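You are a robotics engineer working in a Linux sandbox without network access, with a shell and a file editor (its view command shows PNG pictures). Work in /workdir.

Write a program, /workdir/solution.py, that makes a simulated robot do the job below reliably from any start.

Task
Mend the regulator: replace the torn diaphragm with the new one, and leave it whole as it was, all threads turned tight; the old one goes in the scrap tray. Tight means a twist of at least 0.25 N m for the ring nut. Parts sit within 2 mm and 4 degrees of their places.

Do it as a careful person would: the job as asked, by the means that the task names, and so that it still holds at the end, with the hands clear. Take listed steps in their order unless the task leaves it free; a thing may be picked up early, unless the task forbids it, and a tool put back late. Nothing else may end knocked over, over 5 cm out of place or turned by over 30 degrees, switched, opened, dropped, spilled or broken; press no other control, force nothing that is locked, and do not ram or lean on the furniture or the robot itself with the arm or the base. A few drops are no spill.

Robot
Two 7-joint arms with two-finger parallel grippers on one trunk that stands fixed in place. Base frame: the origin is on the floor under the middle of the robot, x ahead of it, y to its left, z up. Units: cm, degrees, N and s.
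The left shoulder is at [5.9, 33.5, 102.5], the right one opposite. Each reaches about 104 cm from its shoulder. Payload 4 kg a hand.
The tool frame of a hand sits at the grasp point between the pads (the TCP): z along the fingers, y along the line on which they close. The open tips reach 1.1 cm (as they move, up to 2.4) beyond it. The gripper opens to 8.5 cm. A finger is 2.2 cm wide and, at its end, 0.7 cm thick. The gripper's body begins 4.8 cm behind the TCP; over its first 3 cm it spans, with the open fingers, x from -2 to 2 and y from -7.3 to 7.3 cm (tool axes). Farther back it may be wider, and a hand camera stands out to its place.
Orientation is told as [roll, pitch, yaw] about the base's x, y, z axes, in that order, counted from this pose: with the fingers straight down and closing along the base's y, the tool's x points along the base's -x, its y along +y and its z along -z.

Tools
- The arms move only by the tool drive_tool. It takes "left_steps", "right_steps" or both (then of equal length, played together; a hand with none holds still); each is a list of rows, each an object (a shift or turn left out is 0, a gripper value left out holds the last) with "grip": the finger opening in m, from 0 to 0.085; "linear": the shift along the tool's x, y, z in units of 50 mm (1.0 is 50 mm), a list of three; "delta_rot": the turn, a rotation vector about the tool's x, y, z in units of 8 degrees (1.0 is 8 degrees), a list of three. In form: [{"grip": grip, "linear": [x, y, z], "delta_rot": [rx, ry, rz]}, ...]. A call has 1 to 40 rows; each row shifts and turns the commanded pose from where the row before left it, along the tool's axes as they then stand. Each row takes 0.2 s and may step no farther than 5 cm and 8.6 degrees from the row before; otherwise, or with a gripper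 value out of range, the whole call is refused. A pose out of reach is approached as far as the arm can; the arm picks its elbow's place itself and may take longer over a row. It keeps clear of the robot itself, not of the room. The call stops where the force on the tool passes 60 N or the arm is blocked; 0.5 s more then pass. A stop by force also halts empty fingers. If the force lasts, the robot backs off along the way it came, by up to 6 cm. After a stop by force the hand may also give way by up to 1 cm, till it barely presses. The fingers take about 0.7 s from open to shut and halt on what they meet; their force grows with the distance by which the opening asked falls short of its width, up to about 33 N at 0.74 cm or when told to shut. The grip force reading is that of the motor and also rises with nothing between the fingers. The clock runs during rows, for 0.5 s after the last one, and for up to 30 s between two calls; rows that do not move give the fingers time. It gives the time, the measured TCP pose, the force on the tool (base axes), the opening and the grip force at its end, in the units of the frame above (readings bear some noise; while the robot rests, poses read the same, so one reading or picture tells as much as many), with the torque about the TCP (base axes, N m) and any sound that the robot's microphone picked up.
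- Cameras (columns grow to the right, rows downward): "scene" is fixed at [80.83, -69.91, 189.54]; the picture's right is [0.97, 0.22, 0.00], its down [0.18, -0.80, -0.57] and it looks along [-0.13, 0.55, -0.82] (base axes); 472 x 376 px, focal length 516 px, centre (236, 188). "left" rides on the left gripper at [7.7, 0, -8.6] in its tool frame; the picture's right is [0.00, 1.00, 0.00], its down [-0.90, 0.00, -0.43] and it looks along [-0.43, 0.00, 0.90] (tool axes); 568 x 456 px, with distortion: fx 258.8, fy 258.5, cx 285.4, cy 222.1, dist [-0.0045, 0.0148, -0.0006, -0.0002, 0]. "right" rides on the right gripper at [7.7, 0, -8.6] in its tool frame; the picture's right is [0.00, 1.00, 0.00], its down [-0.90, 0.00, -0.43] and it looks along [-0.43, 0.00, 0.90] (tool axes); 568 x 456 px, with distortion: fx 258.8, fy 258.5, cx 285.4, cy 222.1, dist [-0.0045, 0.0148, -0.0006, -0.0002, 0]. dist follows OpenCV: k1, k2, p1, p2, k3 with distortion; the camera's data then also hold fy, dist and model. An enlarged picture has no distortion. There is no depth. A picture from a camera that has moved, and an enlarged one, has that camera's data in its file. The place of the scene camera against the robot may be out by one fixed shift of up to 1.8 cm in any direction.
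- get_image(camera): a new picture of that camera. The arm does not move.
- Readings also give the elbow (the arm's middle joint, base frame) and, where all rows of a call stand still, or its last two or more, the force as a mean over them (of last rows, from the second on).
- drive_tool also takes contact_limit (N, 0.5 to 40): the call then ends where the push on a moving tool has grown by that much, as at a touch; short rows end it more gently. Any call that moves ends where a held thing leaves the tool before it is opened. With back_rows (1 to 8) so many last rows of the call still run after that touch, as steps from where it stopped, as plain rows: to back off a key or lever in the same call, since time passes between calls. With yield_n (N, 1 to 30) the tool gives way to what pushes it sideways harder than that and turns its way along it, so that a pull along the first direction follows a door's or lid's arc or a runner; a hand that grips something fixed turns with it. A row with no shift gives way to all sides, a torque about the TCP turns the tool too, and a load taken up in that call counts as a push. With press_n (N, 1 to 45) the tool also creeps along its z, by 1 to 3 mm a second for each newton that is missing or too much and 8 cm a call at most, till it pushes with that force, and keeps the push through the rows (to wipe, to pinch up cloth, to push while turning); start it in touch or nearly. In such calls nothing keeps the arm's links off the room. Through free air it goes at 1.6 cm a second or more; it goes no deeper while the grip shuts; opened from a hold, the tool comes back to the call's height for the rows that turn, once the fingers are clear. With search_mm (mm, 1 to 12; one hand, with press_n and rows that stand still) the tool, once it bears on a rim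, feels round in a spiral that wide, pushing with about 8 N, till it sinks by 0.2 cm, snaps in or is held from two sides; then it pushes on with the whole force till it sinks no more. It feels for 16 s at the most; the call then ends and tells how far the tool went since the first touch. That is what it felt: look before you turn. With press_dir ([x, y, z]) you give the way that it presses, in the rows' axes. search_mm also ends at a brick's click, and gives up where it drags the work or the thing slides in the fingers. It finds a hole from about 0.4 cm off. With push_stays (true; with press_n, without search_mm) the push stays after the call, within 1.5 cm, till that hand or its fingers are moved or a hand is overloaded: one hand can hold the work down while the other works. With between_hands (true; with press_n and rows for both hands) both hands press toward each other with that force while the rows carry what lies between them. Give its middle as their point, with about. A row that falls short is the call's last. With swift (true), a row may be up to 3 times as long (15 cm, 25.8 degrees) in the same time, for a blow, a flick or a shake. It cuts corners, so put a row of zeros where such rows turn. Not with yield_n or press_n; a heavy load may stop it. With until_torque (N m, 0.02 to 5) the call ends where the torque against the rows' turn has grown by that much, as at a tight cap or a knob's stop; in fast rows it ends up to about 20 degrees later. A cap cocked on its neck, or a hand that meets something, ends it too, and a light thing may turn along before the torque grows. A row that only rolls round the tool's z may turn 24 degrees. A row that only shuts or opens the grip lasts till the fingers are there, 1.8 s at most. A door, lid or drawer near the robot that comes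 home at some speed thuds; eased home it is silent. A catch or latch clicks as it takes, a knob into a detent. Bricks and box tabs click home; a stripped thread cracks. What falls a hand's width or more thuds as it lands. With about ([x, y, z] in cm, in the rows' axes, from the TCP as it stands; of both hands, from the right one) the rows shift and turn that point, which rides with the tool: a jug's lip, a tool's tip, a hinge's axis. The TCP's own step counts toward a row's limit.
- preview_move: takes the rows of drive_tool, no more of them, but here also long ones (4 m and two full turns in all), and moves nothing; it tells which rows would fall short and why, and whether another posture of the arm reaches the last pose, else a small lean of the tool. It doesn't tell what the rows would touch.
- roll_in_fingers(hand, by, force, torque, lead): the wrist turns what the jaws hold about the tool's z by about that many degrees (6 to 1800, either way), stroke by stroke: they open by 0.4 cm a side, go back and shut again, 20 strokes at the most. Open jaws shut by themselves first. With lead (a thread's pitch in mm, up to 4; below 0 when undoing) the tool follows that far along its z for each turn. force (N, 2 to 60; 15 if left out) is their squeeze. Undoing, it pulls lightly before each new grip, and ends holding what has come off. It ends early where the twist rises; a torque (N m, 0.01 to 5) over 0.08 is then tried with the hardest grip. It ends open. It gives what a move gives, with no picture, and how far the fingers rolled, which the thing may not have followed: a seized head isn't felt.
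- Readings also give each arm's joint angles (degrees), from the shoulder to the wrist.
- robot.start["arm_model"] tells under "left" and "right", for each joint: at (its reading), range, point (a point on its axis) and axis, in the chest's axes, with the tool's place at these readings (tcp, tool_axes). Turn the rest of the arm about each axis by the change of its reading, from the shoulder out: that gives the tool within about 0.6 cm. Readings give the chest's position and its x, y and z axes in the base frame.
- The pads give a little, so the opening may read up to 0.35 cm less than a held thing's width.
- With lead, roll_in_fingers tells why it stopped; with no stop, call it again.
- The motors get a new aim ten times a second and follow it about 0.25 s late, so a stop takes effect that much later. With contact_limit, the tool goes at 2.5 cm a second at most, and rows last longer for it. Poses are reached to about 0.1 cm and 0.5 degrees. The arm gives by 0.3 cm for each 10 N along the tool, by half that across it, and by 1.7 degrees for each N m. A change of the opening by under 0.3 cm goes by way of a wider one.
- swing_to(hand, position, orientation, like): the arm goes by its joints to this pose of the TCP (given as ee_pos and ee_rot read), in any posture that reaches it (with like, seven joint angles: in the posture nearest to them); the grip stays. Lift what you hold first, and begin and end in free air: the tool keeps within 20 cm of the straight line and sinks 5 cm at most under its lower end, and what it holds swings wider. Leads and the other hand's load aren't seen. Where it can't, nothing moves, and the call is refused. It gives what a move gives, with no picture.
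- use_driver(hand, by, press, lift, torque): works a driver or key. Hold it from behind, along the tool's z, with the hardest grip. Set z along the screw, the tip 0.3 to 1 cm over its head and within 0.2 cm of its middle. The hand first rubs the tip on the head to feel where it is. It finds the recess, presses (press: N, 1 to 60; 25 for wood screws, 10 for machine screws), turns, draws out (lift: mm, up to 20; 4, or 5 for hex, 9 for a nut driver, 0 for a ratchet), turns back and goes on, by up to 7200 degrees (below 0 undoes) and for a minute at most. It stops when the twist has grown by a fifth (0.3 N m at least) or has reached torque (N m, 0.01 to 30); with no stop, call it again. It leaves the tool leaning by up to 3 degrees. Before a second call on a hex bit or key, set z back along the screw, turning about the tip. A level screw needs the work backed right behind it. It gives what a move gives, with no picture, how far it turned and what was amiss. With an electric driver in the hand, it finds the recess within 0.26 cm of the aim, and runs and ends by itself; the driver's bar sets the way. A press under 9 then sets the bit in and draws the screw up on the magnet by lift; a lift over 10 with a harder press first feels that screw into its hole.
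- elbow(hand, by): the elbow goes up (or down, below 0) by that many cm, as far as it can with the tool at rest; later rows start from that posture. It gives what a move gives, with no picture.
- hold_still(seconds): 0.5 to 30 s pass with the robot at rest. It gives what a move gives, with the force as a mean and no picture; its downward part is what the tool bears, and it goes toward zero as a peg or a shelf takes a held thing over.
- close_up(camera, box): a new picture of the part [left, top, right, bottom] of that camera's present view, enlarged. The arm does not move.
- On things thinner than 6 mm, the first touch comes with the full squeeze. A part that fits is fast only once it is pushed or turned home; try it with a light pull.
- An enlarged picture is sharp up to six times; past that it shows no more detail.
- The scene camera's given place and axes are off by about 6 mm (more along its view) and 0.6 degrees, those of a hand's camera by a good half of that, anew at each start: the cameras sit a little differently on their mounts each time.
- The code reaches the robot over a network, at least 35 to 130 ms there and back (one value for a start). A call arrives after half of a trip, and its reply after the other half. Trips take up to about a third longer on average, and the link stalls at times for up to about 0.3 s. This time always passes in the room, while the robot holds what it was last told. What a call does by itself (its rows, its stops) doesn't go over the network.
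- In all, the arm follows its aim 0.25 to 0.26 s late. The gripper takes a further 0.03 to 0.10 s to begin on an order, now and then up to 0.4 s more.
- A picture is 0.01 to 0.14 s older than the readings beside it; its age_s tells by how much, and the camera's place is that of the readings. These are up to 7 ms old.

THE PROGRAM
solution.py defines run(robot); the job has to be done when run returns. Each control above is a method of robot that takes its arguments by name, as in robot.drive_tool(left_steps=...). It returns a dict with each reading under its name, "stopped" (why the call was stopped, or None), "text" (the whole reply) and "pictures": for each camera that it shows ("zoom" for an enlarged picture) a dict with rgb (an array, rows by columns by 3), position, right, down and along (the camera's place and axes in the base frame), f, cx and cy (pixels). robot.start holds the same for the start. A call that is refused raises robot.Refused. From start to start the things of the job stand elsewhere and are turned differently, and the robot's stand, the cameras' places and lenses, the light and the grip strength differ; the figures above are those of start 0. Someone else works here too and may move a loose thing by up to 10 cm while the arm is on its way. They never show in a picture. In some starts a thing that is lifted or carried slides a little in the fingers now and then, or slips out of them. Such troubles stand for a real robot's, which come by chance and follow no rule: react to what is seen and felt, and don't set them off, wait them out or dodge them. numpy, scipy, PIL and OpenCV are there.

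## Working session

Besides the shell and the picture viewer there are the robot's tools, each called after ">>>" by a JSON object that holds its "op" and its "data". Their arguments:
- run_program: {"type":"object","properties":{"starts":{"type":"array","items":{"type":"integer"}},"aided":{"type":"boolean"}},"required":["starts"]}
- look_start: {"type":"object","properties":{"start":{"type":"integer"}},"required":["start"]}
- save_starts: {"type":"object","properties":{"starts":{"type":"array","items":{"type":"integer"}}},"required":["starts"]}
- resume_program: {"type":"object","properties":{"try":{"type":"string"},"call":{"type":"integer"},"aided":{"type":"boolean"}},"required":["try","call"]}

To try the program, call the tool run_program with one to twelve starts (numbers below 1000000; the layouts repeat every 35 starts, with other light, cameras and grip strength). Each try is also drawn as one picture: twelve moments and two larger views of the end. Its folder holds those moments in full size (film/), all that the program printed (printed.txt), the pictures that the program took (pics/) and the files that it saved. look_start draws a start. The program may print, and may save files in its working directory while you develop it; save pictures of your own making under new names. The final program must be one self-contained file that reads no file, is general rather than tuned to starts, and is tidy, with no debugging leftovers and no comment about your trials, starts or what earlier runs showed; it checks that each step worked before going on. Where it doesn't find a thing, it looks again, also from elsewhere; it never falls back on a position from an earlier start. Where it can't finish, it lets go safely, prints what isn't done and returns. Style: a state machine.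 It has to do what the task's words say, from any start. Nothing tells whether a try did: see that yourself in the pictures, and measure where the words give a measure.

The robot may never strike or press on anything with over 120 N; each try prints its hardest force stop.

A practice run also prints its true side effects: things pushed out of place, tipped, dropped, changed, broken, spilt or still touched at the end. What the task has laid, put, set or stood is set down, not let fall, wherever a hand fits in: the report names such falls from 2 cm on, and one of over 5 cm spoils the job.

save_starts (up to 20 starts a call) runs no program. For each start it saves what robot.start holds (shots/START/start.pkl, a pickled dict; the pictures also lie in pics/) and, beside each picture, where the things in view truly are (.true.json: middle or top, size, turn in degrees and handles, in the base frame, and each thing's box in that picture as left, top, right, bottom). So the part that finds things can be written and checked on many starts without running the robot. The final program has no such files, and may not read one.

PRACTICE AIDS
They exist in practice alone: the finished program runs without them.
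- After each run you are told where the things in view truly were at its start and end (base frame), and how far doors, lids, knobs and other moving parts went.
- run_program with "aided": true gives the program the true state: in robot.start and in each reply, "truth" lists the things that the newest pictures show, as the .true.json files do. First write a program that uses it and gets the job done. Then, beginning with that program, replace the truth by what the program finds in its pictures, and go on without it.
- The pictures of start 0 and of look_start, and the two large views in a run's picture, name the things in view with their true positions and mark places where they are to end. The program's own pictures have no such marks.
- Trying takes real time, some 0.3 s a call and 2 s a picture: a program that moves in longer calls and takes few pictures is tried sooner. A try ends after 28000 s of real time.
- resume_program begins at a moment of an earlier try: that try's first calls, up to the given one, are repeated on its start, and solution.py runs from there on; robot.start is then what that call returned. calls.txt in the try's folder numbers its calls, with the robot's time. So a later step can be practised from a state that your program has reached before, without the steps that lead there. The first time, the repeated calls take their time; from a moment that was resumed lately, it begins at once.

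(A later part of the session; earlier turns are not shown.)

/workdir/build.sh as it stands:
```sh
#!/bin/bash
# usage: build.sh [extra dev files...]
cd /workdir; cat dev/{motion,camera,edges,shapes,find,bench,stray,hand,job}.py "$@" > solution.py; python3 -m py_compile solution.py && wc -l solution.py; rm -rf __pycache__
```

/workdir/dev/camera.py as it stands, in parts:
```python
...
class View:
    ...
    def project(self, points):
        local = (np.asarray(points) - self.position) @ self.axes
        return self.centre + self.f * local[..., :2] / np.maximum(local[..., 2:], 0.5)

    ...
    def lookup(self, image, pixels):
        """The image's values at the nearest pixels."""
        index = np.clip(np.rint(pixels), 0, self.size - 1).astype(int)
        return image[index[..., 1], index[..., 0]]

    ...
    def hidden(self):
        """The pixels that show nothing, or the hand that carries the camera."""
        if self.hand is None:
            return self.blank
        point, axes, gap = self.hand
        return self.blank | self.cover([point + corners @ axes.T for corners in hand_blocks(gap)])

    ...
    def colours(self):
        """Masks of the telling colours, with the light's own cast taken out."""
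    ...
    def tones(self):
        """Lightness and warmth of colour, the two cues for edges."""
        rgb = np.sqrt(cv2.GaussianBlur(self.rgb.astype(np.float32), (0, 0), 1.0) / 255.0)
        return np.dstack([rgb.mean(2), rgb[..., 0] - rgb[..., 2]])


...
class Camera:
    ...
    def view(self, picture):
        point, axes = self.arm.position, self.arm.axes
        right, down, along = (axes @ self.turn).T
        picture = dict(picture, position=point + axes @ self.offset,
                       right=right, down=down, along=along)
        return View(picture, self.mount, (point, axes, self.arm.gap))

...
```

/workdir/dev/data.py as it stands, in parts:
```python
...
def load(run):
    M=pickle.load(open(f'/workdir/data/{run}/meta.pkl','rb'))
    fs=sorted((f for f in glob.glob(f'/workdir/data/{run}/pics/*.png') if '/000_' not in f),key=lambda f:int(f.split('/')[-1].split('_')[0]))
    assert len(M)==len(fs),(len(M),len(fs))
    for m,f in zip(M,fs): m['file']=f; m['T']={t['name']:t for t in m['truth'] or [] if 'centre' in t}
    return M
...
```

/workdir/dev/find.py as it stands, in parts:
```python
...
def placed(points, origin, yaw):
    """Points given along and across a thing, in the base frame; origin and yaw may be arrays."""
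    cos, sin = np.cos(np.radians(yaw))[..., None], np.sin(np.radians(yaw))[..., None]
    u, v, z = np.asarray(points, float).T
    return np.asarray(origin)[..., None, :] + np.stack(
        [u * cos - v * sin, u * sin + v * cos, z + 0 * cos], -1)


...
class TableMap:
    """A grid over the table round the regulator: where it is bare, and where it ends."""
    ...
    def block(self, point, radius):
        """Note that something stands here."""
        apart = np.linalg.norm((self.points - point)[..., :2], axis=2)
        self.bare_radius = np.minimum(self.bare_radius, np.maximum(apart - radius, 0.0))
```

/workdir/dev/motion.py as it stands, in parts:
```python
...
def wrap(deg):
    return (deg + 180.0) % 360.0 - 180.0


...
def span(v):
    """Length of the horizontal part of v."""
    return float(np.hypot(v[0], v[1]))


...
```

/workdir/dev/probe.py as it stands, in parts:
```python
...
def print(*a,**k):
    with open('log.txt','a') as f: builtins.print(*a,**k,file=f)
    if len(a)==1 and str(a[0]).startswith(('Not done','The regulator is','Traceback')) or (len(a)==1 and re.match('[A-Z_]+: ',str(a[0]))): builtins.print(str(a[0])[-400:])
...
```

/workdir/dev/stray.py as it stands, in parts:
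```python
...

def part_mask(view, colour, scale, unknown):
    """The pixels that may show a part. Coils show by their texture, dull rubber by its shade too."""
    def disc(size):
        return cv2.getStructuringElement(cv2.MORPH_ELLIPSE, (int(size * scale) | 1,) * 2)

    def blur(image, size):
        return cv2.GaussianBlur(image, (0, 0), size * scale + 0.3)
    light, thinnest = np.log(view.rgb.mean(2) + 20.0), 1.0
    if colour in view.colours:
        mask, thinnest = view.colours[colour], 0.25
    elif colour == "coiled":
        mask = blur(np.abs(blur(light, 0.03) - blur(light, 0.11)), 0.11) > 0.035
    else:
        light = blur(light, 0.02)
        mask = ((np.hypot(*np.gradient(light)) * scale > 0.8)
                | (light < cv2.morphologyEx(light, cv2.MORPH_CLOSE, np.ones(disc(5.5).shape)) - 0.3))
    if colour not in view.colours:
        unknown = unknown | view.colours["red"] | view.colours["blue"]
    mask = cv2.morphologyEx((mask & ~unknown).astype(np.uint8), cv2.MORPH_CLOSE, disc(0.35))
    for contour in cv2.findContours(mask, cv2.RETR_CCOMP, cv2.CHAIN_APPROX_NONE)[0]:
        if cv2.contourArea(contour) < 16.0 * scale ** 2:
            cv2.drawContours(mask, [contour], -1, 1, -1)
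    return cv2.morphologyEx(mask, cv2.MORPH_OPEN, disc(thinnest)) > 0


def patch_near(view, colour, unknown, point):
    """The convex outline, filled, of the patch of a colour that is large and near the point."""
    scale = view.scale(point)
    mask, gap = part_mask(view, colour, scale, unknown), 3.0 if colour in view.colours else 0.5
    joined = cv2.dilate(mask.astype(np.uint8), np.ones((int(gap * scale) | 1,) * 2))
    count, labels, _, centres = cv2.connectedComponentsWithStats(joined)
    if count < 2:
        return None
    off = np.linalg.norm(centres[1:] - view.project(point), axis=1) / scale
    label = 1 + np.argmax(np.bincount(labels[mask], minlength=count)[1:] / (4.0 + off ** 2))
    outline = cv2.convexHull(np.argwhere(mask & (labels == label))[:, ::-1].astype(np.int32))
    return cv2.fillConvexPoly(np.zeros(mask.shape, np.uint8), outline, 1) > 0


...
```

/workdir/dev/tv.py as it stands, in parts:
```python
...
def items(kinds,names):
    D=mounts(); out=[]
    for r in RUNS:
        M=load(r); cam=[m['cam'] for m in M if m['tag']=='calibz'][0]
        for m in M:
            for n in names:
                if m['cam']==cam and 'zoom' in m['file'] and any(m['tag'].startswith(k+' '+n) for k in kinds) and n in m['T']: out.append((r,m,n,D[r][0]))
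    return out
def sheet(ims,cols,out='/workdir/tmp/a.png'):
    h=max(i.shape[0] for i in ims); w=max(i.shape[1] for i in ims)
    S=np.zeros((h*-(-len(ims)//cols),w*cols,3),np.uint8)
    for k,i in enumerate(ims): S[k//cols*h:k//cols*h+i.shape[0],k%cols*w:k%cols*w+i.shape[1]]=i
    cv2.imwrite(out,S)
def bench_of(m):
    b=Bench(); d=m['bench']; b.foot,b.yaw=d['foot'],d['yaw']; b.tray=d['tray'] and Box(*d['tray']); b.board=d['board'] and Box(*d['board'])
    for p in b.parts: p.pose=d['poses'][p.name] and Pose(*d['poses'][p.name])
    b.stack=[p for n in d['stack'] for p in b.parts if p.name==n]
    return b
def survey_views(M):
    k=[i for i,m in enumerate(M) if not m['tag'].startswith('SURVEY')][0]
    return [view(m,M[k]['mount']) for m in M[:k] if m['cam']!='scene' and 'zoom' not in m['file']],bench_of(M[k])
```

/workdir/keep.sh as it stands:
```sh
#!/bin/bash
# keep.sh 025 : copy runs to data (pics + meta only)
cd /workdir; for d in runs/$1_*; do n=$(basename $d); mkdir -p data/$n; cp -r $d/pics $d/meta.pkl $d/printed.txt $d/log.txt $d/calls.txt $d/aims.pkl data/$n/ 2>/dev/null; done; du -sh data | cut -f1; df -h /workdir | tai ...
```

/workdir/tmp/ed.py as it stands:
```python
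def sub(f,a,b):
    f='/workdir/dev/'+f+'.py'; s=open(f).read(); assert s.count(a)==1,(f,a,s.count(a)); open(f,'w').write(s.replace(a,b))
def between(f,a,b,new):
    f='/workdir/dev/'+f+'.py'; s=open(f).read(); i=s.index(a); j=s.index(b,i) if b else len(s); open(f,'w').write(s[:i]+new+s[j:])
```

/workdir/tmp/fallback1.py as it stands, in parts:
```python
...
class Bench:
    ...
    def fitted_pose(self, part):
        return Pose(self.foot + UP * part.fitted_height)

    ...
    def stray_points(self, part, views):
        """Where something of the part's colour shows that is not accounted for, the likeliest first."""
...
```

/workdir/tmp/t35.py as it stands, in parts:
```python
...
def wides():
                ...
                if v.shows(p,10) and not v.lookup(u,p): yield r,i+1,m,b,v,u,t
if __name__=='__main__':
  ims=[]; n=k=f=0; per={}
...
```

```bash
cd /workdir; export OMP_NUM_THREADS=1; cat > tmp/t36.py <<'EOF'
exec(open('/workdir/tmp/t35.py').read().split("if __name__")[0])
src=open('/workdir/dev/stray.py').read(); src=src[src.index('def part_mask'):src.index('def patch_near')]
old='mask = blur(np.abs(blur(light, 0.03) - blur(light, 0.11)), 0.11) > 0.035'
V={'old':old}
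for px,th in ((1.6,.035),(1.6,.04),(2.0,.045),(2.0,.055),(2.5,.06)):
    V[f'{px} {th}']=f'coarse = max(0.11, {px} / scale); mask = blur(np.abs(blur(light, 0.03) - blur(light, coarse)), coarse) > {th}'
R={k:[] for k in V}; ims=[]; maps={}
for r,i,m,b,v,u,t in wides():
    if r not in maps:
        SV,bb=survey_views(load(r)); maps={r:TableMap(SV,bb.foot)}
    b.map=maps[r]; b.spring.last_seen=b.foot
    for k,s in V.items():
        exec(src.replace(old,s)); P=b.stray_points(b.spring,[v])
        rank=[j for j,p in enumerate(P) if span(p-t['centre'])<3.5]; R[k].append((rank[0] if rank else -1,len(P)))
        if k=='2.0 0.045' and len(P)>2 and len(ims)<9 and i%3==0:
            im=v.rgb[:,:,::-1].copy()
            for j,p in enumerate(P): cv2.putText(im,str(j),tuple(v.project(p).astype(int)),0,.8,(0,0,255),2)
            ims.append(cv2.resize(im,None,fx=.72,fy=.72,interpolation=cv2.INTER_AREA))
for k in R: a=np.array(R[k]); print(k,'rank',np.bincount(a[:,0]+1),'false',a[:,1].sum()-(a[:,0]>=0).sum())
sheet(ims,3)
EOF
time python3 tmp/t36.py
```

```text
old rank [14 58  2  1] false 22
1.6 0.035 rank [ 0 62 10  1  2] false 67
1.6 0.04 rank [ 4 61  7  1  2] false 60
2.0 0.045 rank [ 2 58 12  1  2] false 66
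2.0 0.055 rank [ 5 62  6  2] false 58
2.5 0.06 rank [ 4 53 14  2  2] false 74
real	1m42.311s
user	1m1.325s
sys	0m31.536s
```

View /workdir/tmp/a.png

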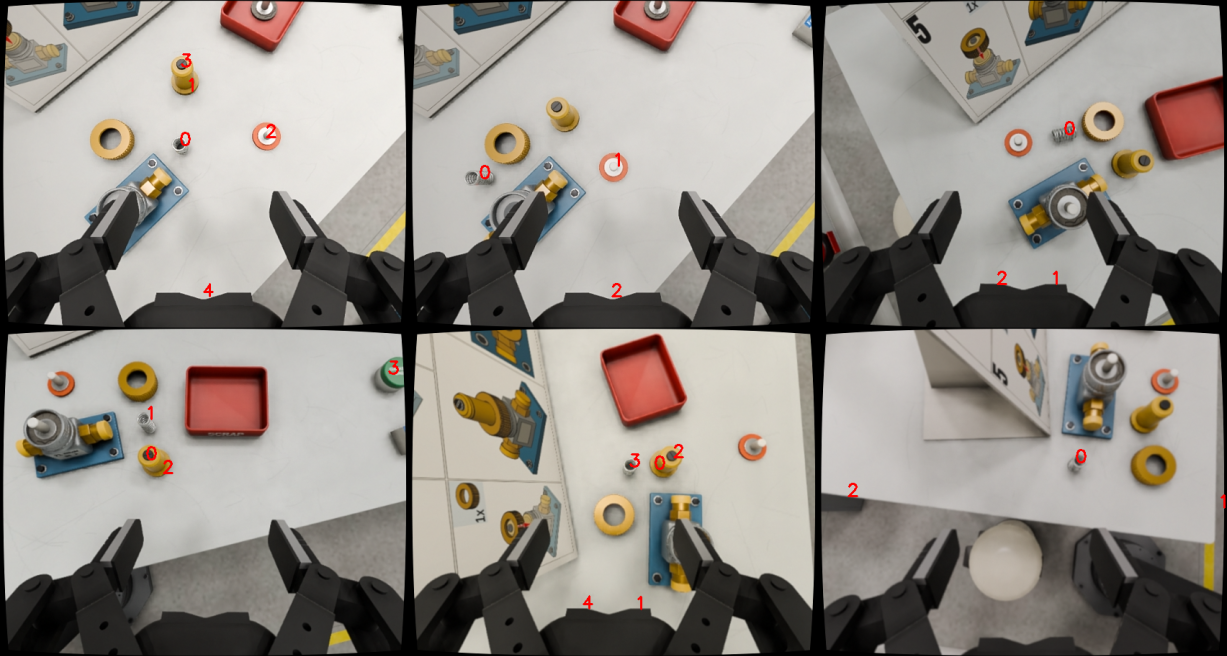

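```bash
cd /workdir/tmp; export OMP_NUM_THREADS=1; cat > e.py <<'EOF'
from ed import *
sub('stray','''        mask = blur(np.abs(blur(light, 0.03) - blur(light, 0.11)), 0.11) > 0.035
''','''        coil = max(0.11, 1.6 / scale)
        mask = blur(np.abs(blur(light, 0.03) - blur(light, coil)), coil) > 0.035
''')
sub('stray','''        unknown = unknown | view.colours["red"] | view.colours["blue"]
''','''        fringe = cv2.dilate(view.hidden.astype(np.uint8), np.ones((9, 9))) > 0
        unknown = unknown | fringe | view.colours["red"] | view.colours["blue"]
''')
EOF
python3 e.py; cd ..; sed -i "s/^for px,th in .*/for px,th in ():/" tmp/t36.py; python3 tmp/t36.py; ./build.sh dev/probe.py
```

```text
old rank [ 0 64  8  3] false 59
2270 solution.py
Traceback (most recent call last):
  File "/workdir/tmp/t36.py", line 20, in <module>
    sheet(ims,3)
    ~~~~~^^^^^^^
  File "<string>", line 54, in sheet
ValueError: max() iterable argument is empty
```

>>> {"op": "run_program", "data": {"starts": [80,81,82,83,84,85,86,87,88,89,73,108], "aided": true}}

```text
start 80: the program ran to its end; ended at 497 s after 281 calls; force stops 0; side effects: none; picture: runs/045_start80/film.png
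truly, at the start (base frame, cm): diaphragm middle [56.7, -1.3, 75.1], turned 156.0 degrees; bonnet middle [64.3, 5.0, 82.3], turned -45.0 degrees; ring nut middle [64.3, 5.0, 80.2], turned -45.0 degrees; scrap tray top [75.5, -20.5, 74.4], turned -82.0 degrees; scrap tray middle [75.5, -20.5, 75.2], turned -82.0 degrees
truly, at the end (base frame, cm): bonnet middle [64.3, 4.9, 82.3], turned -44.0 degrees; ring nut middle [64.3, 5.0, 80.2], turned -26.0 degrees; torn diaphragm middle [75.4, -20.5, 75.5], turned -45.0 degrees; scrap tray top [75.5, -20.5, 74.4], turned -82.0 degrees
truly, parts that move: brown kit box inner wall turns from 90 (shut) to 0 (open) degrees: 0 at the start, 0 to 0 on the way, 0 at the end; brown kit box wall top turns from 90 (shut) to 0 (open) degrees: -0 at the start, -0 to -0 on the way, -0 at the end; brown kit box right front ear turns from 90 (shut) to 0 (open) degrees: -0 at the start, -0 to -0 on the way, -0 at the end; brown kit box front wall turns from 90 (shut) to 0 (open) degrees: -0 at the start, -0 to -0 on the way, -0 at the end
The regulator is mended.

start 81: the program ran to its end; ended at 497 s after 281 calls; force stops 0; side effects: none; picture: runs/045_start81/film.png
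truly, at the start (base frame, cm): diaphragm middle [57.6, -10.3, 75.1], turned 19.0 degrees; bonnet middle [60.8, 1.4, 82.3], turned -45.0 degrees; ring nut middle [60.8, 1.4, 80.2], turned -45.0 degrees; scrap tray top [76.1, -17.0, 74.4], turned -84.0 degrees
truly, at the end (base frame, cm): torn diaphragm middle [75.9, -16.9, 75.5], turned -45.0 degrees; scrap tray top [76.1, -17.0, 74.4], turned -84.0 degrees
truly, parts that move: brown kit box inner wall turns from 90 (shut) to 0 (open) degrees: 0 at the start, 0 to 0 on the way, 0 at the end; brown kit box wall top turns from 90 (shut) to 0 (open) degrees: -0 at the start, -0 to -0 on the way, -0 at the end; brown kit box front wall turns from 90 (shut) to 0 (open) degrees: -0 at the start, -0 to -0 on the way, -0 at the end; brown kit box right front ear turns from 90 (shut) to 0 (open) degrees: -0 at the start, -0 to -0 on the way, -0 at the end; brown kit box left front ear turns from 90 (shut) to 0 (open) degrees: -0 at the start, -0 to -0 on the way, -0 at the end
The regulator is mended.

start 82: the program ran to its end; ended at 494 s after 276 calls; force stops 0; side effects: none; picture: runs/045_start82/film.png
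truly, at the start (base frame, cm): diaphragm middle [84.3, -7.6, 75.1], turned 163.0 degrees; bonnet middle [64.3, 5.0, 82.3], turned -45.0 degrees; ring nut middle [64.3, 5.0, 80.2], turned -45.0 degrees; scrap tray top [61.2, -6.6, 74.4], turned 152.0 degrees; scrap tray middle [61.2, -6.6, 75.2], turned 152.0 degrees
truly, at the end (base frame, cm): bonnet middle [64.3, 5.0, 82.3], turned -89.0 degrees; ring nut middle [64.3, 5.0, 80.2], turned -39.0 degrees; torn diaphragm middle [61.2, -6.6, 75.5], turned -45.0 degrees; scrap tray top [61.2, -6.6, 74.4], turned 152.0 degrees
truly, parts that move: brown kit box inner wall turns from 90 (shut) to 0 (open) degrees: 0 at the start, 0 to 0 on the way, 0 at the end; brown kit box wall top turns from 90 (shut) to 0 (open) degrees: -0 at the start, -0 to -0 on the way, -0 at the end; brown kit box front wall turns from 90 (shut) to 0 (open) degrees: -0 at the start, -0 to -0 on the way, -0 at the end; brown kit box right front ear turns from 90 (shut) to 0 (open) degrees: -0 at the start, -0 to -0 on the way, -0 at the end
The regulator is mended.

start 83: the program ran to its end; ended at 502 s after 275 calls; force stops 0; side effects: none; picture: runs/045_start83/film.png
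truly, at the start (base frame, cm): diaphragm middle [67.9, 16.2, 75.1], turned -125.0 degrees; bonnet middle [64.3, 4.9, 82.3], turned -45.0 degrees; ring nut middle [64.3, 4.9, 80.2], turned -45.0 degrees; scrap tray top [73.4, -14.8, 74.4], turned 131.0 degrees
truly, at the end (base frame, cm): bonnet middle [64.3, 5.0, 82.3], turned -44.0 degrees; ring nut middle [64.3, 4.9, 80.2], turned -58.0 degrees; torn diaphragm middle [73.3, -15.0, 75.5], turned -45.0 degrees; scrap tray top [73.4, -14.8, 74.4], turned 131.0 degrees
The regulator is mended.

start 84: the program ran to its end; ended at 459 s after 266 calls; force stops 0; side effects: none; picture: runs/045_start84/film.png
truly, at the start (base frame, cm): diaphragm middle [65.5, 31.2, 75.1], turned -144.0 degrees; bonnet middle [47.0, 44.0, 82.3], turned 0.0 degrees; ring nut middle [47.0, 44.0, 80.2], turned 0.0 degrees; scrap tray top [61.9, 48.2, 74.4], turned 143.0 degrees; regulator leaflet middle [51.2, 71.2, 87.3], turned -1.0 degrees; scrap tray middle [61.9, 48.2, 75.2], turned 143.0 degrees
truly, at the end (base frame, cm): bonnet middle [47.0, 44.0, 82.3], turned 0.0 degrees; ring nut middle [47.0, 44.0, 80.2], turned -8.0 degrees; torn diaphragm middle [61.8, 48.2, 75.5], turned 0.0 degrees; scrap tray top [61.9, 48.2, 74.4], turned 143.0 degrees
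truly, parts that move: brown kit box inner wall turns from 90 (shut) to 0 (open) degrees: 0 at the start, 0 to 0 on the way, 0 at the end
FIT: the spring is not where it was
The regulator is mended.

start 85: the program ran to its end; ended at 449 s after 251 calls; force stops 0; side effects: none; picture: runs/045_start85/film.png
truly, at the start (base frame, cm): diaphragm middle [67.1, 33.1, 75.1], turned 69.0 degrees; bonnet middle [52.0, 44.0, 82.3], turned 0.0 degrees; ring nut middle [52.0, 44.0, 80.2], turned 0.0 degrees; scrap tray top [66.5, 46.6, 74.4], turned 137.0 degrees; scrap tray middle [66.5, 46.6, 75.2], turned 137.0 degrees; regulator leaflet middle [75.3, 72.4, 87.3], turned 7.0 degrees
truly, at the end (base frame, cm): bonnet middle [52.0, 44.0, 82.3], turned 1.0 degrees; ring nut middle [52.0, 44.0, 80.2], turned 173.0 degrees; torn diaphragm middle [66.5, 46.6, 75.5], turned 0.0 degrees; scrap tray top [66.5, 46.6, 74.4], turned 137.0 degrees
The regulator is mended.

start 86: the program ran to its end; ended at 508 s after 276 calls; force stops 0; side effects: none; picture: runs/045_start86/film.png
truly, at the start (base frame, cm): diaphragm middle [62.6, -14.0, 75.1], turned -176.0 degrees; bonnet middle [60.8, 1.4, 82.3], turned -45.0 degrees; ring nut middle [60.8, 1.4, 80.2], turned -45.0 degrees; scrap tray top [73.9, -20.9, 74.4], turned 172.0 degrees; scrap tray middle [73.9, -20.9, 75.2], turned 172.0 degrees
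truly, at the end (base frame, cm): bonnet middle [60.8, 1.4, 82.3], turned -44.0 degrees; ring nut middle [60.8, 1.4, 80.2], turned 126.0 degrees; torn diaphragm middle [74.0, -20.9, 75.5], turned -45.0 degrees; scrap tray top [74.0, -20.9, 74.4], turned 172.0 degrees
truly, parts that move: brown kit box right front ear turns from 90 (shut) to 0 (open) degrees: -0 at the start, -0 to -0 on the way, -0 at the end; brown kit box front wall turns from 90 (shut) to 0 (open) degrees: -0 at the start, -0 to -0 on the way, -0 at the end
The regulator is mended.

start 87: the program ran to its end; ended at 830 s after 421 calls; force stops 0; side effects: none; picture: runs/045_start87/film.png
truly, at the start (base frame, cm): diaphragm middle [75.7, -23.0, 75.1], turned -90.0 degrees; bonnet middle [64.3, 4.9, 82.3], turned -45.0 degrees; ring nut middle [64.3, 4.9, 80.2], turned -45.0 degrees; scrap tray top [83.1, -13.9, 74.4], turned -69.0 degrees
truly, at the end (base frame, cm): bonnet middle [64.4, 4.9, 82.3], turned 31.0 degrees; ring nut middle [64.3, 4.9, 80.2], turned -22.0 degrees; torn diaphragm middle [83.2, -14.0, 75.5], turned -45.0 degrees; scrap tray top [83.2, -13.8, 74.4], turned -69.0 degrees
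truly, parts that move: brown kit box inner wall turns from 90 (shut) to 0 (open) degrees: 0 at the start, 0 to 0 on the way, 0 at the end; brown kit box right front ear turns from 90 (shut) to 0 (open) degrees: -0 at the start, -0 to -0 on the way, -0 at the end; brown kit box wall top turns from 90 (shut) to 0 (open) degrees: -0 at the start, -0 to -0 on the way, -0 at the end; brown kit box front wall turns from 90 (shut) to 0 (open) degrees: -0 at the start, -0 to -0 on the way, -0 at the end; brown kit box left front ear turns from 90 (shut) to 0 (open) degrees: -0 at the start, -0 to -0 on the way, -0 at the end
LAY_ASIDE: the ring nut is not in the fingers
FIT: the bonnet is not in the fingers
LAY_ASIDE: the bonnet is not in the fingers
The regulator is mended.

start 88: the program ran to its end; ended at 511 s after 279 calls; force stops 0; side effects: none; picture: runs/045_start88/film.png
truly, at the start (base frame, cm): diaphragm middle [61.8, -5.6, 75.1], turned -25.0 degrees; bonnet middle [64.3, 5.0, 82.3], turned -45.0 degrees; ring nut middle [64.3, 5.0, 80.2], turned -45.0 degrees; scrap tray top [74.2, -20.6, 74.4], turned -56.0 degrees
truly, at the end (base frame, cm): bonnet middle [64.4, 5.0, 82.3], turned -59.0 degrees; ring nut middle [64.3, 5.0, 80.2], turned -39.0 degrees; torn diaphragm middle [74.2, -20.5, 75.5], turned -45.0 degrees; scrap tray top [74.2, -20.6, 74.4], turned -56.0 degrees
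truly, parts that move: brown kit box inner wall turns from 90 (shut) to 0 (open) degrees: 0 at the start, 0 to 0 on the way, 0 at the end; brown kit box right front ear turns from 90 (shut) to 0 (open) degrees: -0 at the start, -0 to -0 on the way, -0 at the end; brown kit box front wall turns from 90 (shut) to 0 (open) degrees: -0 at the start, -0 to -0 on the way, -0 at the end
The regulator is mended.

start 89: the program ran to its end; ended at 551 s after 304 calls; force stops 0; side effects: none; picture: runs/045_start89/film.png
truly, at the start (base frame, cm): diaphragm middle [71.8, -10.2, 75.1], turned -136.0 degrees; bonnet middle [64.3, 4.9, 82.3], turned -45.0 degrees; ring nut middle [64.3, 4.9, 80.2], turned -45.0 degrees; scrap tray top [87.6, -5.1, 74.4], turned -37.0 degrees
truly, at the end (base frame, cm): bonnet middle [64.3, 5.0, 82.3], turned -42.0 degrees; ring nut middle [64.3, 4.9, 80.2], turned -23.0 degrees; torn diaphragm middle [87.5, -5.0, 75.5], turned -45.0 degrees; scrap tray top [87.7, -5.1, 74.4], turned -37.0 degrees
truly, parts that move: brown kit box inner wall turns from 90 (shut) to 0 (open) degrees: 0 at the start, 0 to 0 on the way, 0 at the end; brown kit box left front ear turns from 90 (shut) to 0 (open) degrees: -0 at the start, -0 to -0 on the way, -0 at the end; brown kit box wall top turns from 90 (shut) to 0 (open) degrees: -0 at the start, -0 to -0 on the way, -0 at the end
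LAY_ASIDE: the bonnet is not in the fingers
The regulator is mended.

start 73: the program ran to its end; ended at 509 s after 282 calls; force stops 0; side effects: none; picture: runs/045_start73/film.png
truly, at the start (base frame, cm): diaphragm middle [59.1, 16.6, 75.1], turned -38.0 degrees; bonnet middle [64.3, 5.0, 82.3], turned -45.0 degrees; ring nut middle [64.3, 5.0, 80.2], turned -45.0 degrees; scrap tray top [75.5, -19.1, 74.4], turned 47.0 degrees; scrap tray middle [75.5, -19.1, 75.2], turned 47.0 degrees
truly, at the end (base frame, cm): bonnet middle [64.3, 5.0, 82.3], turned 77.0 degrees; ring nut middle [64.3, 5.0, 80.2], turned -36.0 degrees; torn diaphragm middle [75.6, -19.1, 75.5], turned -46.0 degrees; scrap tray top [75.5, -19.1, 74.4], turned 47.0 degrees
The regulator is mended.

start 108: the program ran to its end; ended at 540 s after 282 calls; force stops 0; side effects: none; picture: runs/045_start108/film.png
truly, at the start (base frame, cm): diaphragm middle [59.1, 16.6, 75.1], turned -38.0 degrees; bonnet middle [64.3, 5.0, 82.3], turned -45.0 degrees; ring nut middle [64.3, 5.0, 80.2], turned -45.0 degrees; scrap tray top [75.5, -19.1, 74.4], turned 47.0 degrees
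truly, at the end (base frame, cm): bonnet middle [64.3, 5.0, 82.3], turned 73.0 degrees; ring nut middle [64.3, 5.0, 80.2], turned -41.0 degrees; torn diaphragm middle [75.4, -19.1, 75.5], turned -45.0 degrees; scrap tray top [75.6, -19.1, 74.4], turned 47.0 degrees
truly, parts that move: brown kit box inner wall turns from 90 (shut) to 0 (open) degrees: 0 at the start, 0 to 0 on the way, 0 at the end
The regulator is mended.
```

```bash
cd /workdir; ./keep.sh 045; export OMP_NUM_THREADS=1; for s in 81 84 87; do echo "== $s"; grep -v "fit#.*q 0\.[6-9]" runs/045_start$s/log.txt | cut -c1-170 | tail -n +3 | grep -v "drop\|lower"; done; python3 - <<'EOF'
exec(open('/workdir/dev/off.py').read())
M=load('045_start81'); ims=[]
for i,m in enumerate(M): print(i+1,m['tag'],m['file'][-16:],end=' | ')
for i in (4,6,9,len(M)-4,len(M)-3,len(M)-2): ims.append(cv2.resize(rgb(M[i])[:,:,::-1],(426,342),interpolation=cv2.INTER_AREA))
print(M[-3]['T'])
sheet(ims,3)
EOF
```

```text
1.5G
/dev/vda        252G  6.6G   75G   9% /
== 81
    fit#28 diaphragm 3 q 0.20 d [-0.05 -0.   -0.55] tilt 138.7 err [-0.36 -0.32  1.26] 
    fit#28 diaphragm 3 q 0.20 d [ 0.16  0.19 -1.17] tilt 43.3 err [0.08 0.02 0.42] 
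    fit#28 diaphragm 3 q 0.17 d [ 0.18  0.06 -0.97] tilt 139.8 err [-0.24 -0.13  0.85] 
    fit#28 diaphragm 3 q 0.19 d [ 0.24  0.07 -1.03] tilt 42.1 err [ 0.07 -0.03  0.56] 
  LOCATE#28 new diaphragm at [ 57.88 -10.27  74.49] -> (array([ 57.62, -10.34,  75.04]), 'tilt 0') true ([57.6, -10.3, 75.1], 0) 4.1s
105 UNSCREW 
201 LAY_ASIDE ring nut
213 LAY_ASIDE bonnet
235 LAY_ASIDE spring
254 SCRAP 
    fit#33 torn diaphragm 1 q 1.00 d [0.02 0.03 0.  ] tilt 0.0 err [ 0.07  0.05 -0.01] 
287 FIT new diaphragm
314 FIT spring
338 FIT bonnet
376 FIT ring nut
399 TIGHTEN 
    roll -280 -> -280 [0.   0.05 0.  ] 34.3
    roll -280 -> -280 [-0.05 -0.03 -0.05] 34.5
    roll -280 -> -280 [-0.15  0.05  0.05] 34.2
    roll -280 -> -250 [ 0.39  0.35 -0.15] 35.0
    roll -15 -> -15 [0.34 0.23 0.5 ] 33.8
    roll -280 -> -1 [-0.08  0.25 -0.34] 35.2
    roll -15 -> -15 [0.05 0.25 0.62] 33.9
484 CHECK 
489 DONE 
The regulator is mended.
cpu 32
== 84
    fit#18 diaphragm 3 q 0.21 d [ 0.05  0.07 -0.48] tilt 141.6 err [-0.4   0.24  1.23] 
    fit#18 diaphragm 3 q 0.24 d [ 0.28 -0.11 -1.13] tilt 43.2 err [0.1  0.   0.35] 
  LOCATE#18 new diaphragm at [65.53 31.46 74.38] -> (array([65.49, 31.24, 74.97]), 'tilt 0') true ([65.5, 31.2, 75.1], 0) 3.4s
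74 UNSCREW 
160 LAY_ASIDE ring nut
172 LAY_ASIDE bonnet
194 LAY_ASIDE spring
213 SCRAP 
234 FIT new diaphragm
259 FIT spring
    fit#29 spring 1 q 0.00 d [0. 0. 0.] tilt 0.0 err [-5.13 -1.46 -0.12] 
FIT: the spring is not where it was
262 SEARCH spring
  LOCATE#34 spring at [59.01 57.68 74.38] -> (array([59.17, 57.48, 75.58]), 'tilt 0') true ([59.2, 57.5, 75.7], 0) 1.1s
283 FIT spring
312 FIT bonnet
336 FIT ring nut
365 TIGHTEN 
    roll -280 -> -280 [0.08 0.06 0.03] 29.3
    roll -280 -> -280 [0.   0.03 0.02] 29.6
    roll -280 -> -280 [ 0.43  0.52 -0.03] 29.4
    roll -280 -> -264 [ 0.14  0.33 -0.21] 29.7
    roll -15 -> -15 [-0.36 -0.52  0.24] 28.5
    roll -280 -> -2 [ 0.29 -0.19 -0.16] 28.4
    roll -15 -> -15 [-0.07  0.1   0.73] 29.1
448 CHECK 
    fit#48 torn diaphragm 1 q 1.00 d [0.04 0.02 0.  ] tilt 0.0 err [ 0.09  0.04 -0.12] 
453 DONE 
The regulator is mended.
cpu 33
== 87
45 SEARCH new diaphragm
   ! 75.5 ['right hand out of reach, approached as far as the arm can: row 4 (row 4: joint 1 at its end (1 is at the shoul']
   ! 76.3 ['right hand out of reach, approached as far as the arm can: row 1 (row 1: joint 1 at its end (1 is at the shoul']
    fit#28 diaphragm 3 q 0.18 d [ 0.46 -0.27 -0.14] tilt 130.3 err [-0.03 -0.09  1.69] 
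    fit#28 diaphragm 3 q 0.21 d [ 0.31 -0.04 -0.61] tilt 44.5 err [0.08 0.08 0.99] 
  LOCATE#28 new diaphragm at [ 75.84 -22.51  74.51] -> (array([ 75.73, -22.95,  75.14]), 'tilt 1') true ([75.7, -23.0, 75.1], 0) 3.4s
125 UNSCREW 
221 LAY_ASIDE ring nut
   ! 223.8 ['stopped in row 6 (left hand): the held thing left the tool; the commanded pose is now the measured one']
LAY_ASIDE: the ring nut is not in the fingers
228 SEARCH ring nut
    fit#31 ring nut 3 q 0.32 d [ 0.16  0.08 -0.04] tilt 176.6 err [0.04 0.04 1.59] 
    fit#31 ring nut 3 q 0.57 d [-0.16  0.19 -0.19] tilt 1.8 err [0.03 0.05 0.02] 
    fit#31 ring nut 3 q 0.25 d [ 0.23  0.08 -0.03] tilt 163.0 err [-0.24  0.18  1.6 ] 
  LOCATE#31 ring nut at [64.35  4.94 84.51] -> (array([64.3 ,  4.95, 80.82]), 'tilt 0') true ([64.3, 4.9, 80.8], 0) 4.4s
245 UNSCREW 
294 LAY_ASIDE ring nut
306 LAY_ASIDE bonnet
335 LAY_ASIDE spring
357 SCRAP 
393 FIT new diaphragm
421 FIT spring
447 FIT bonnet
   ! 467.8 ['stopped in row 9 (left hand): the held thing left the tool; the commanded pose is now the measured one']
FIT: the bonnet is not in the fingers
472 SEARCH bonnet
    fit#50 bonnet 3 q 0.41 d [-0.04 -0.05 -0.03] tilt 99.1  
    fit#50 bonnet 1 q 0.48 d [-0.01 -0.01  0.  ] tilt 99.1  
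    fit#50 bonnet 1 q 0.47 d [ 0. -0. -0.] tilt 99.1  
    fit#50 bonnet 1 q 0.41 d [0.07 0.05 0.02] tilt 99.1  
    fit#50 bonnet 3 q 0.29 d [-0.25 -0.08 -0.  ] tilt 83.6  
    fit#50 bonnet 3 q 0.23 d [-0.03 -0.14  0.01] tilt 35.0  
    fit#50 bonnet 3 q 0.19 d [-0.22 -0.13  0.53] tilt 142.5  
    fit#50 bonnet 3 q 0.19 d [ 0.34 -0.17 -0.1 ] tilt 97.0  
    fit#50 bonnet 3 q 0.21 d [-0.03  0.39 -0.03] tilt 81.4  
    fit#50 bonnet 3 q 0.20 d [ 0.01  0.22 -0.05] tilt 100.9  
    fit#50 bonnet 3 q 0.22 d [ 0.31  0.17 -0.66] tilt 78.5  
  LOCATE#50 bonnet at [73.87 27.44 74.51] -> (array([73.76, 27.9 , 75.73]), 'tilt 100') true ([73.7, 27.9, 75.8], 100) 5.6s
492 LAY_ASIDE bonnet
   ! 514.4 ['stopped in row 11 (left hand): the held thing left the tool; the commanded pose is now the measured one']
LAY_ASIDE: the bonnet is not in the fingers
519 SEARCH bonnet
    fit#55 bonnet 3 q 0.43 d [-0.04 -0.04 -0.03] tilt 98.8  
    fit#55 bonnet 1 q 0.43 d [-0.    0.01  0.  ] tilt 98.8  
    fit#55 bonnet 1 q 0.41 d [-0.   -0.01  0.  ] tilt 98.8  
    fit#55 bonnet 1 q 0.48 d [ 0. -0.  0.] tilt 98.8  
    fit#55 bonnet 3 q 0.27 d [-0.13 -0.08  0.03] tilt 78.8  
    fit#55 bonnet 3 q 0.17 d [ 0.23  0.13 -0.82] tilt 97.7  
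    fit#55 bonnet 3 q 0.20 d [ 0.44  0.25 -0.47] tilt 80.9  
    fit#55 bonnet 3 q 0.17 d [ 0.32 -0.07 -0.04] tilt 100.3  
    fit#55 bonnet 3 q 0.17 d [ 0.5   0.02 -0.18] tilt 77.4  
    fit#55 bonnet 3 q 0.21 d [0.3  0.42 0.34] tilt 79.6  
    fit#55 bonnet 3 q 0.23 d [0.34 0.23 0.4 ] tilt 100.4  
  LOCATE#55 bonnet at [68.66 21.87 74.51] -> (array([68.72, 22.03, 75.73]), 'tilt 100') true ([68.7, 22.0, 75.8], 100) 6.0s
546 LAY_ASIDE bonnet
580 SEARCH bonnet
    fit#60 bonnet 3 q 0.42 d [ 0.03 -0.04 -0.04] tilt 98.2  
    fit#60 bonnet 1 q 0.38 d [0.03 0.05 0.03] tilt 98.2  
    fit#60 bonnet 1 q 0.42 d [-0.   -0.02  0.  ] tilt 98.2  
    fit#60 bonnet 1 q 0.53 d [-0.01  0.   -0.  ] tilt 98.2  
    fit#60 bonnet 3 q 0.28 d [ 0.04  0.09 -0.02] tilt 79.4  
    fit#60 bonnet 3 q 0.19 d [ 0.1  -0.16  0.1 ] tilt 36.6  
    fit#60 bonnet 3 q 0.16 d [-0.24 -0.35 -0.13] tilt 139.0  
    fit#60 bonnet 3 q 0.14 d [ 0.08 -0.41  0.87] tilt 100.8  
    fit#60 bonnet 3 q 0.15 d [ 0.21 -0.48  0.1 ] tilt 77.3  
    fit#60 bonnet 3 q 0.16 d [-0.16 -0.46  0.63] tilt 100.6  
    fit#60 bonnet 3 q 0.19 d [-0.58 -0.23  0.19] tilt 76.0  
  LOCATE#60 bonnet at [60.18 -4.99 74.51] -> (array([60.23, -4.91, 75.73]), 'tilt 100') true ([60.2, -5.0, 75.8], 100) 6.2s
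610 LAY_ASIDE bonnet
656 FIT bonnet
683 FIT ring nut
732 TIGHTEN 
    roll -280 -> -280 [-0.08 -0.11  0.04] 35.7
    roll -280 -> -280 [0.01 0.03 0.  ] 35.4
    roll -280 -> -280 [-0.32 -0.13 -0.03] 35.1
    roll -280 -> -253 [ 0.22  0.23 -0.12] 35.9
    roll -15 -> -15 [-0.01  0.02  0.34] 36.0
    roll -280 -> -2 [ 0.06 -0.05 -0.27] 35.8
    roll -15 -> -15 [ 0.1  -0.36  0.2 ] 35.8
818 CHECK 
823 DONE 
The regulator is mended.
cpu 72
1 SURVEY  cs/001_scene.png | 2 SURVEY  ics/006_left.png | 3 SURVEY  ics/008_left.png | 4 SURVEY  ics/012_zoom.png | 5 SURVEY  ics/013_left.png | 6 SURVEY  ics/017_zoom.png | 7 SURVEY  ics/021_zoom.png | 8 SURVEY  ics/022_left.png | 9 SURVEY  ics/026_zoom.png | 10 SURVEY  ics/029_zoom.png | 11 SURVEY  ics/033_zoom.png | 12 SURVEY  ics/034_left.png | 13 SURVEY  ics/037_zoom.png | 14 SEARCH new diaphragm cs/044_right.png | 15 SEARCH new diaphragm cs/046_right.png | 16 SEARCH new diaphragm ics/050_zoom.png | 17 SEARCH new diaphragm cs/051_right.png | 18 SEARCH new diaphragm ics/054_zoom.png | 19 SEARCH new diaphragm ics/058_zoom.png | 20 SEARCH new diaphragm cs/059_right.png | 21 SEARCH new diaphragm ics/063_zoom.png | 22 SEARCH new diaphragm ics/066_zoom.png | 23 SEARCH new diaphragm ics/070_zoom.png | 24 SEARCH new diaphragm cs/071_right.png | 25 SEARCH new diaphragm ics/075_zoom.png | 26 SEARCH new diaphragm ics/079_zoom.png | 27 SEARCH new diaphragm ics/083_zoom.png | 28 SEARCH new diaphragm ics/086_zoom.png | 29 LAY_ASIDE ring nut ics/143_zoom.png | 30 LAY_ASIDE bonnet ics/159_zoom.png | 31 LAY_ASIDE spring ics/174_zoom.png | 32 SCRAP  cs/187_right.png | 33 SCRAP  ics/195_zoom.png | 34 FIT new diaphragm ics/198_zoom.png | 35 FIT new diaphragm ics/203_zoom.png | 36 FIT new diaphragm ics/207_zoom.png | 37 FIT new diaphragm ics/210_zoom.png |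 38 FIT new diaphragm ics/217_zoom.png | 39 FIT spring ics/220_zoom.png | 40 FIT spring ics/236_zoom.png | 41 FIT bonnet ics/242_zoom.png | 42 FIT bonnet ics/246_zoom.png | 43 FIT bonnet ics/250_zoom.png | 44 FIT bonnet ics/254_zoom.png | 45 FIT bonnet ics/260_zoom.png | 46 FIT ring nut ics/263_zoom.png | 47 FIT ring nut ics/267_zoom.png | 48 FIT ring nut ics/272_zoom.png | 49 FIT ring nut ics/279_zoom.png | 50 TIGHTEN  ics/316_zoom.png | 51 CHECK  ics/319_left.png | 52 CHECK  ics/320_zoom.png | {'diaphragm': {'name': 'diaphragm', 'centre': [60.8, 1.4, 80.7], 'size': [4.2, 4.2, 2.3], 'yaw': 18.0, 'tilt': 0, 'foot_top_z': [79.5, 81.8]}, 'bonnet': {'name': 'bonnet', 'centre': [60.8, 1.4, 82.3], 'size': [4.2, 4.2, 4.7], 'yaw': -58.0, 'tilt': 0, 'foot_top_z': [79.9, 84.6]}, 'ring nut': {'name': 'ring nut', 'centre': [60.8, 1.4, 80.2], 'size': [5.7, 5.7, 1.6], 'yaw': -20.0, 'tilt': 0, 'foot_top_z': [79.4, 81.0]}, 'torn diaphragm': {'name': 'torn diaphragm', 'centre': [75.9, -16.9, 75.5], 'size': [4.2, 4.2, 2.3], 'yaw': -45.0, 'tilt': 0, 'foot_top_z': [74.4, 76.7]}, 'scrap tray': {'name': 'scrap tray', 'centre': [76.1, -17.0, 75.2], 'size': [12.0, 10.0, 2.5], 'yaw': -84.0, 'tilt': 0, 'foot_top_z': [74.0, 76.5]}, 'regulator leaflet': {'name': 'regulator leaflet', 'centre': [95.1, 0.6, 87.3], 'size': [42.0, 19.3, 26.5], 'yaw': -58.0, 'tilt': 0, 'foot_top_z': [74.0, 100.5]}}
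```

View /workdir/tmp/a.png

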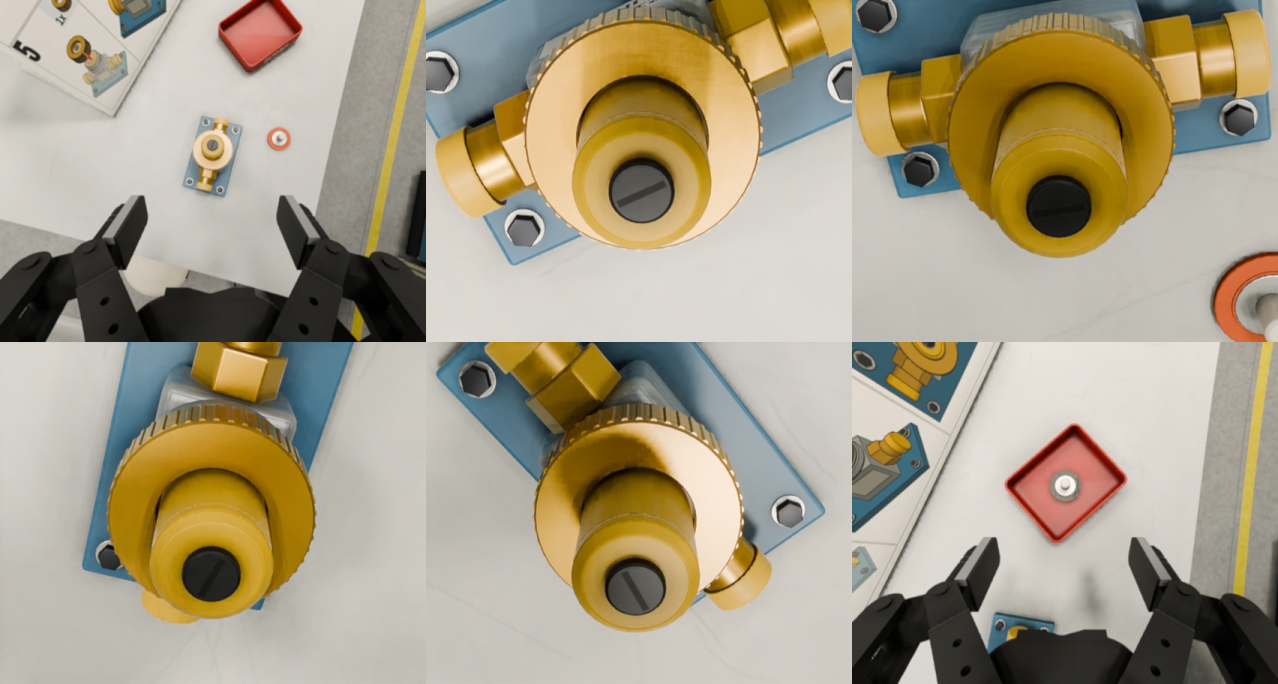

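View /workdir/runs/045_start81/film.png

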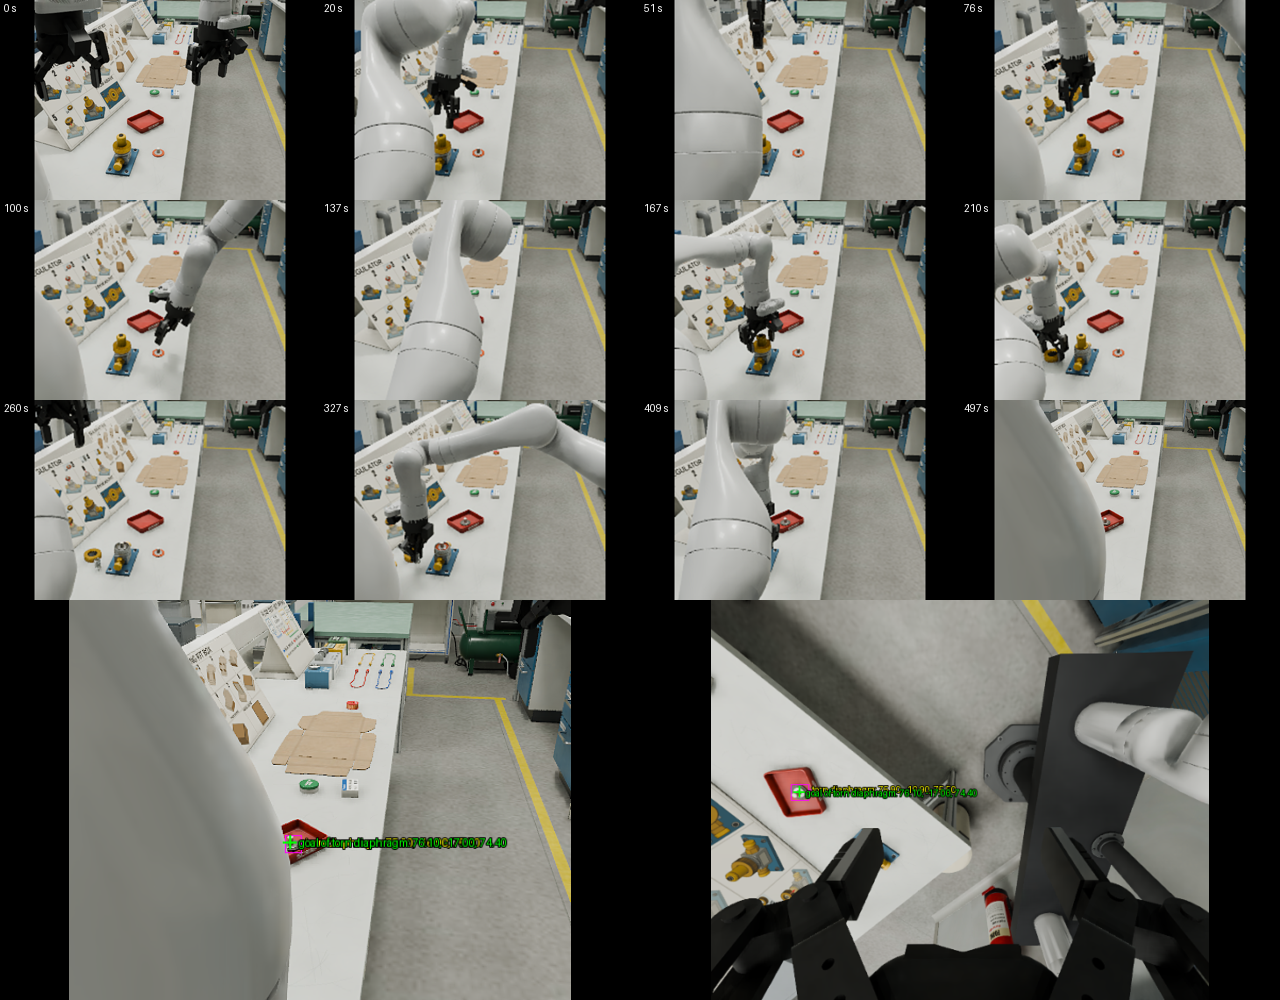

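```bash
cd /workdir; export OMP_NUM_THREADS=1; cat > tmp/t37.py <<'EOF'
exec(open('/workdir/dev/off.py').read()); import os
def slot(views, base, w=.1, L=.45):
    turns=np.arange(0.,180.,1.); ys=np.arange(-.36,.361,.02)
    pts=placed(block(np.linspace(-L,L,19),ys,(BONNET.height+.04,)),base,turns)
    tot=0
    for v in views:
        P=v.lookup(v.tones[...,0],v.project(pts)).reshape(180,19,-1).mean(1)
        G=np.diff(P,axis=1); k=int(round(2*w/.02))
        tot=tot+(G[:,k:]-G[:,:-k]).max(1)
    tot=gaussian_filter1d(tot,2.,mode='wrap')
    return turns[tot.argmax()], tot.max()/np.median(tot), tot.max()
if __name__=='__main__':
  R={}; ims=[]
  for r in sorted(os.listdir('/workdir/data')):
    if r[:3] not in('038','045','036'): continue
    M=load(r); k=[i for i,m in enumerate(M) if not m['tag'].startswith('SURVEY')][0]; b=bench_of(M[k])
    sv=[view(m,M[k]['mount']) for m in M[:k] if 'zoom' in m['file']][-7:]; t0=[m['T']['bonnet'] for m in M[:k] if 'bonnet' in m['T']][0]
    sets=[('survey',sv,t0)]+[('tight',[view(m,m['mount'])],m['T']['bonnet']) for m in M if m['tag'].startswith('TIGHTEN') and 'bonnet' in m['T']]
    fn=[m for m in M if m['tag'].startswith('FIT ring') and 'bonnet' in m['T']]
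    if fn: sets+=[('nut',[view(fn[-1],fn[-1]['mount'])],fn[-1]['T']['bonnet'])]
    R.setdefault('plate',[]).append((wrap(2*(b.yaw-t0['yaw']))/2,0,0))
    for n,V,t in sets:
        for w in (.08,.1,.12):
            a,q,s=slot(V,b.fitted_pose(b.bonnet).base,w); R.setdefault((n,w),[]).append((wrap(2*(a-t['yaw']))/2,q,s))
  for k,v in R.items(): v=np.array(v); print(k,'err',np.sort(v[:,0]).round().astype(int),'q',np.sort(v[:,1])[:3],np.sort(1000*v[:,2])[:3])
EOF
time python3 tmp/t37.py
```

```text
plate err [0 0 0 0 0 0 0 0 0 0 0 0 0 0 0 0 0 0 0 0 0 0 0 0 0 0 0 0 0 0 0 0 0 0] q [0. 0. 0.] [0. 0. 0.]
('survey', 0.08) err [-14  -4  -2  -1  -1  -1   0   0   0   0   0   0   0   0   0   0   0   0   0   0   0   0   0   0   0   0   0   0   0   0   0   0   2   4] q [1.28 1.39 1.5 ] [297.65 302.55 312.22]
('survey', 0.1) err [-5 -1 -1 -1 -1 -1 -1 -1 -1  0  0  0  0  0  0  0  0  0  0  0  0  0  0  0  0  0  1  1  1  3  4  8 11 27] q [1.24 1.38 1.39] [210.07 231.74 235.  ]
('survey', 0.12) err [-23  -5  -1  -1   0   0   0   0   0   0   0   0   0   0   0   0   0   0   0   0   0   0   0   0   0   0   0   0   0   3   3   6  13  26] q [1.17 1.35 1.35] [173.08 195.67 202.77]
('tight', 0.08) err [-1 -1 -1  0  0  0  0  0  0  0  0  0  0  0  0  0  0  0  0  0  0  0  0  0  0  0  1  1  1  1  1  1] q [6.92 7.1  7.78] [38.06 51.33 51.41]
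('tight', 0.1) err [-2 -1 -1 -1 -1 -1 -1 -1 -1 -1  0  0  0  0  0  0  0  0  0  0  0  0  1  1  1  1  1  1  2  2  2  3] q [4.21 4.83 5.63] [24.78 31.38 33.15]
('tight', 0.12) err [-1 -1 -1  0  0  0  0  0  0  0  0  0  0  0  0  0  0  0  0  0  0  0  0  0  0  0  0  1  1  1  1  2] q [3.4  3.69 4.58] [20.9  27.86 28.73]
('nut', 0.08) err [-1  0  0  0  0  0  0  0  0  0  0  0  0  0  0  0  0  0  0  0  0  0  0  0  0  0  0  0  0  0  1  1] q [4.59 6.39 7.18] [26.17 27.62 30.2 ]
('nut', 0.1) err [-4 -2 -2 -1 -1 -1 -1 -1 -1 -1 -1 -1  0  0  0  0  0  0  0  0  0  0  1  1  1  1  1  1  1  1  2  4] q [3.2  4.   4.88] [16.58 17.44 18.71]
('nut', 0.12) err [-1 -1 -1  0  0  0  0  0  0  0  0  0  0  0  0  0  0  0  0  0  0  0  0  0  0  0  0  0  0  0  1  1] q [2.46 3.47 3.61] [13.03 13.58 15.  ]
real	0m16.445s
user	0m14.579s
sys	0m1.048s
```

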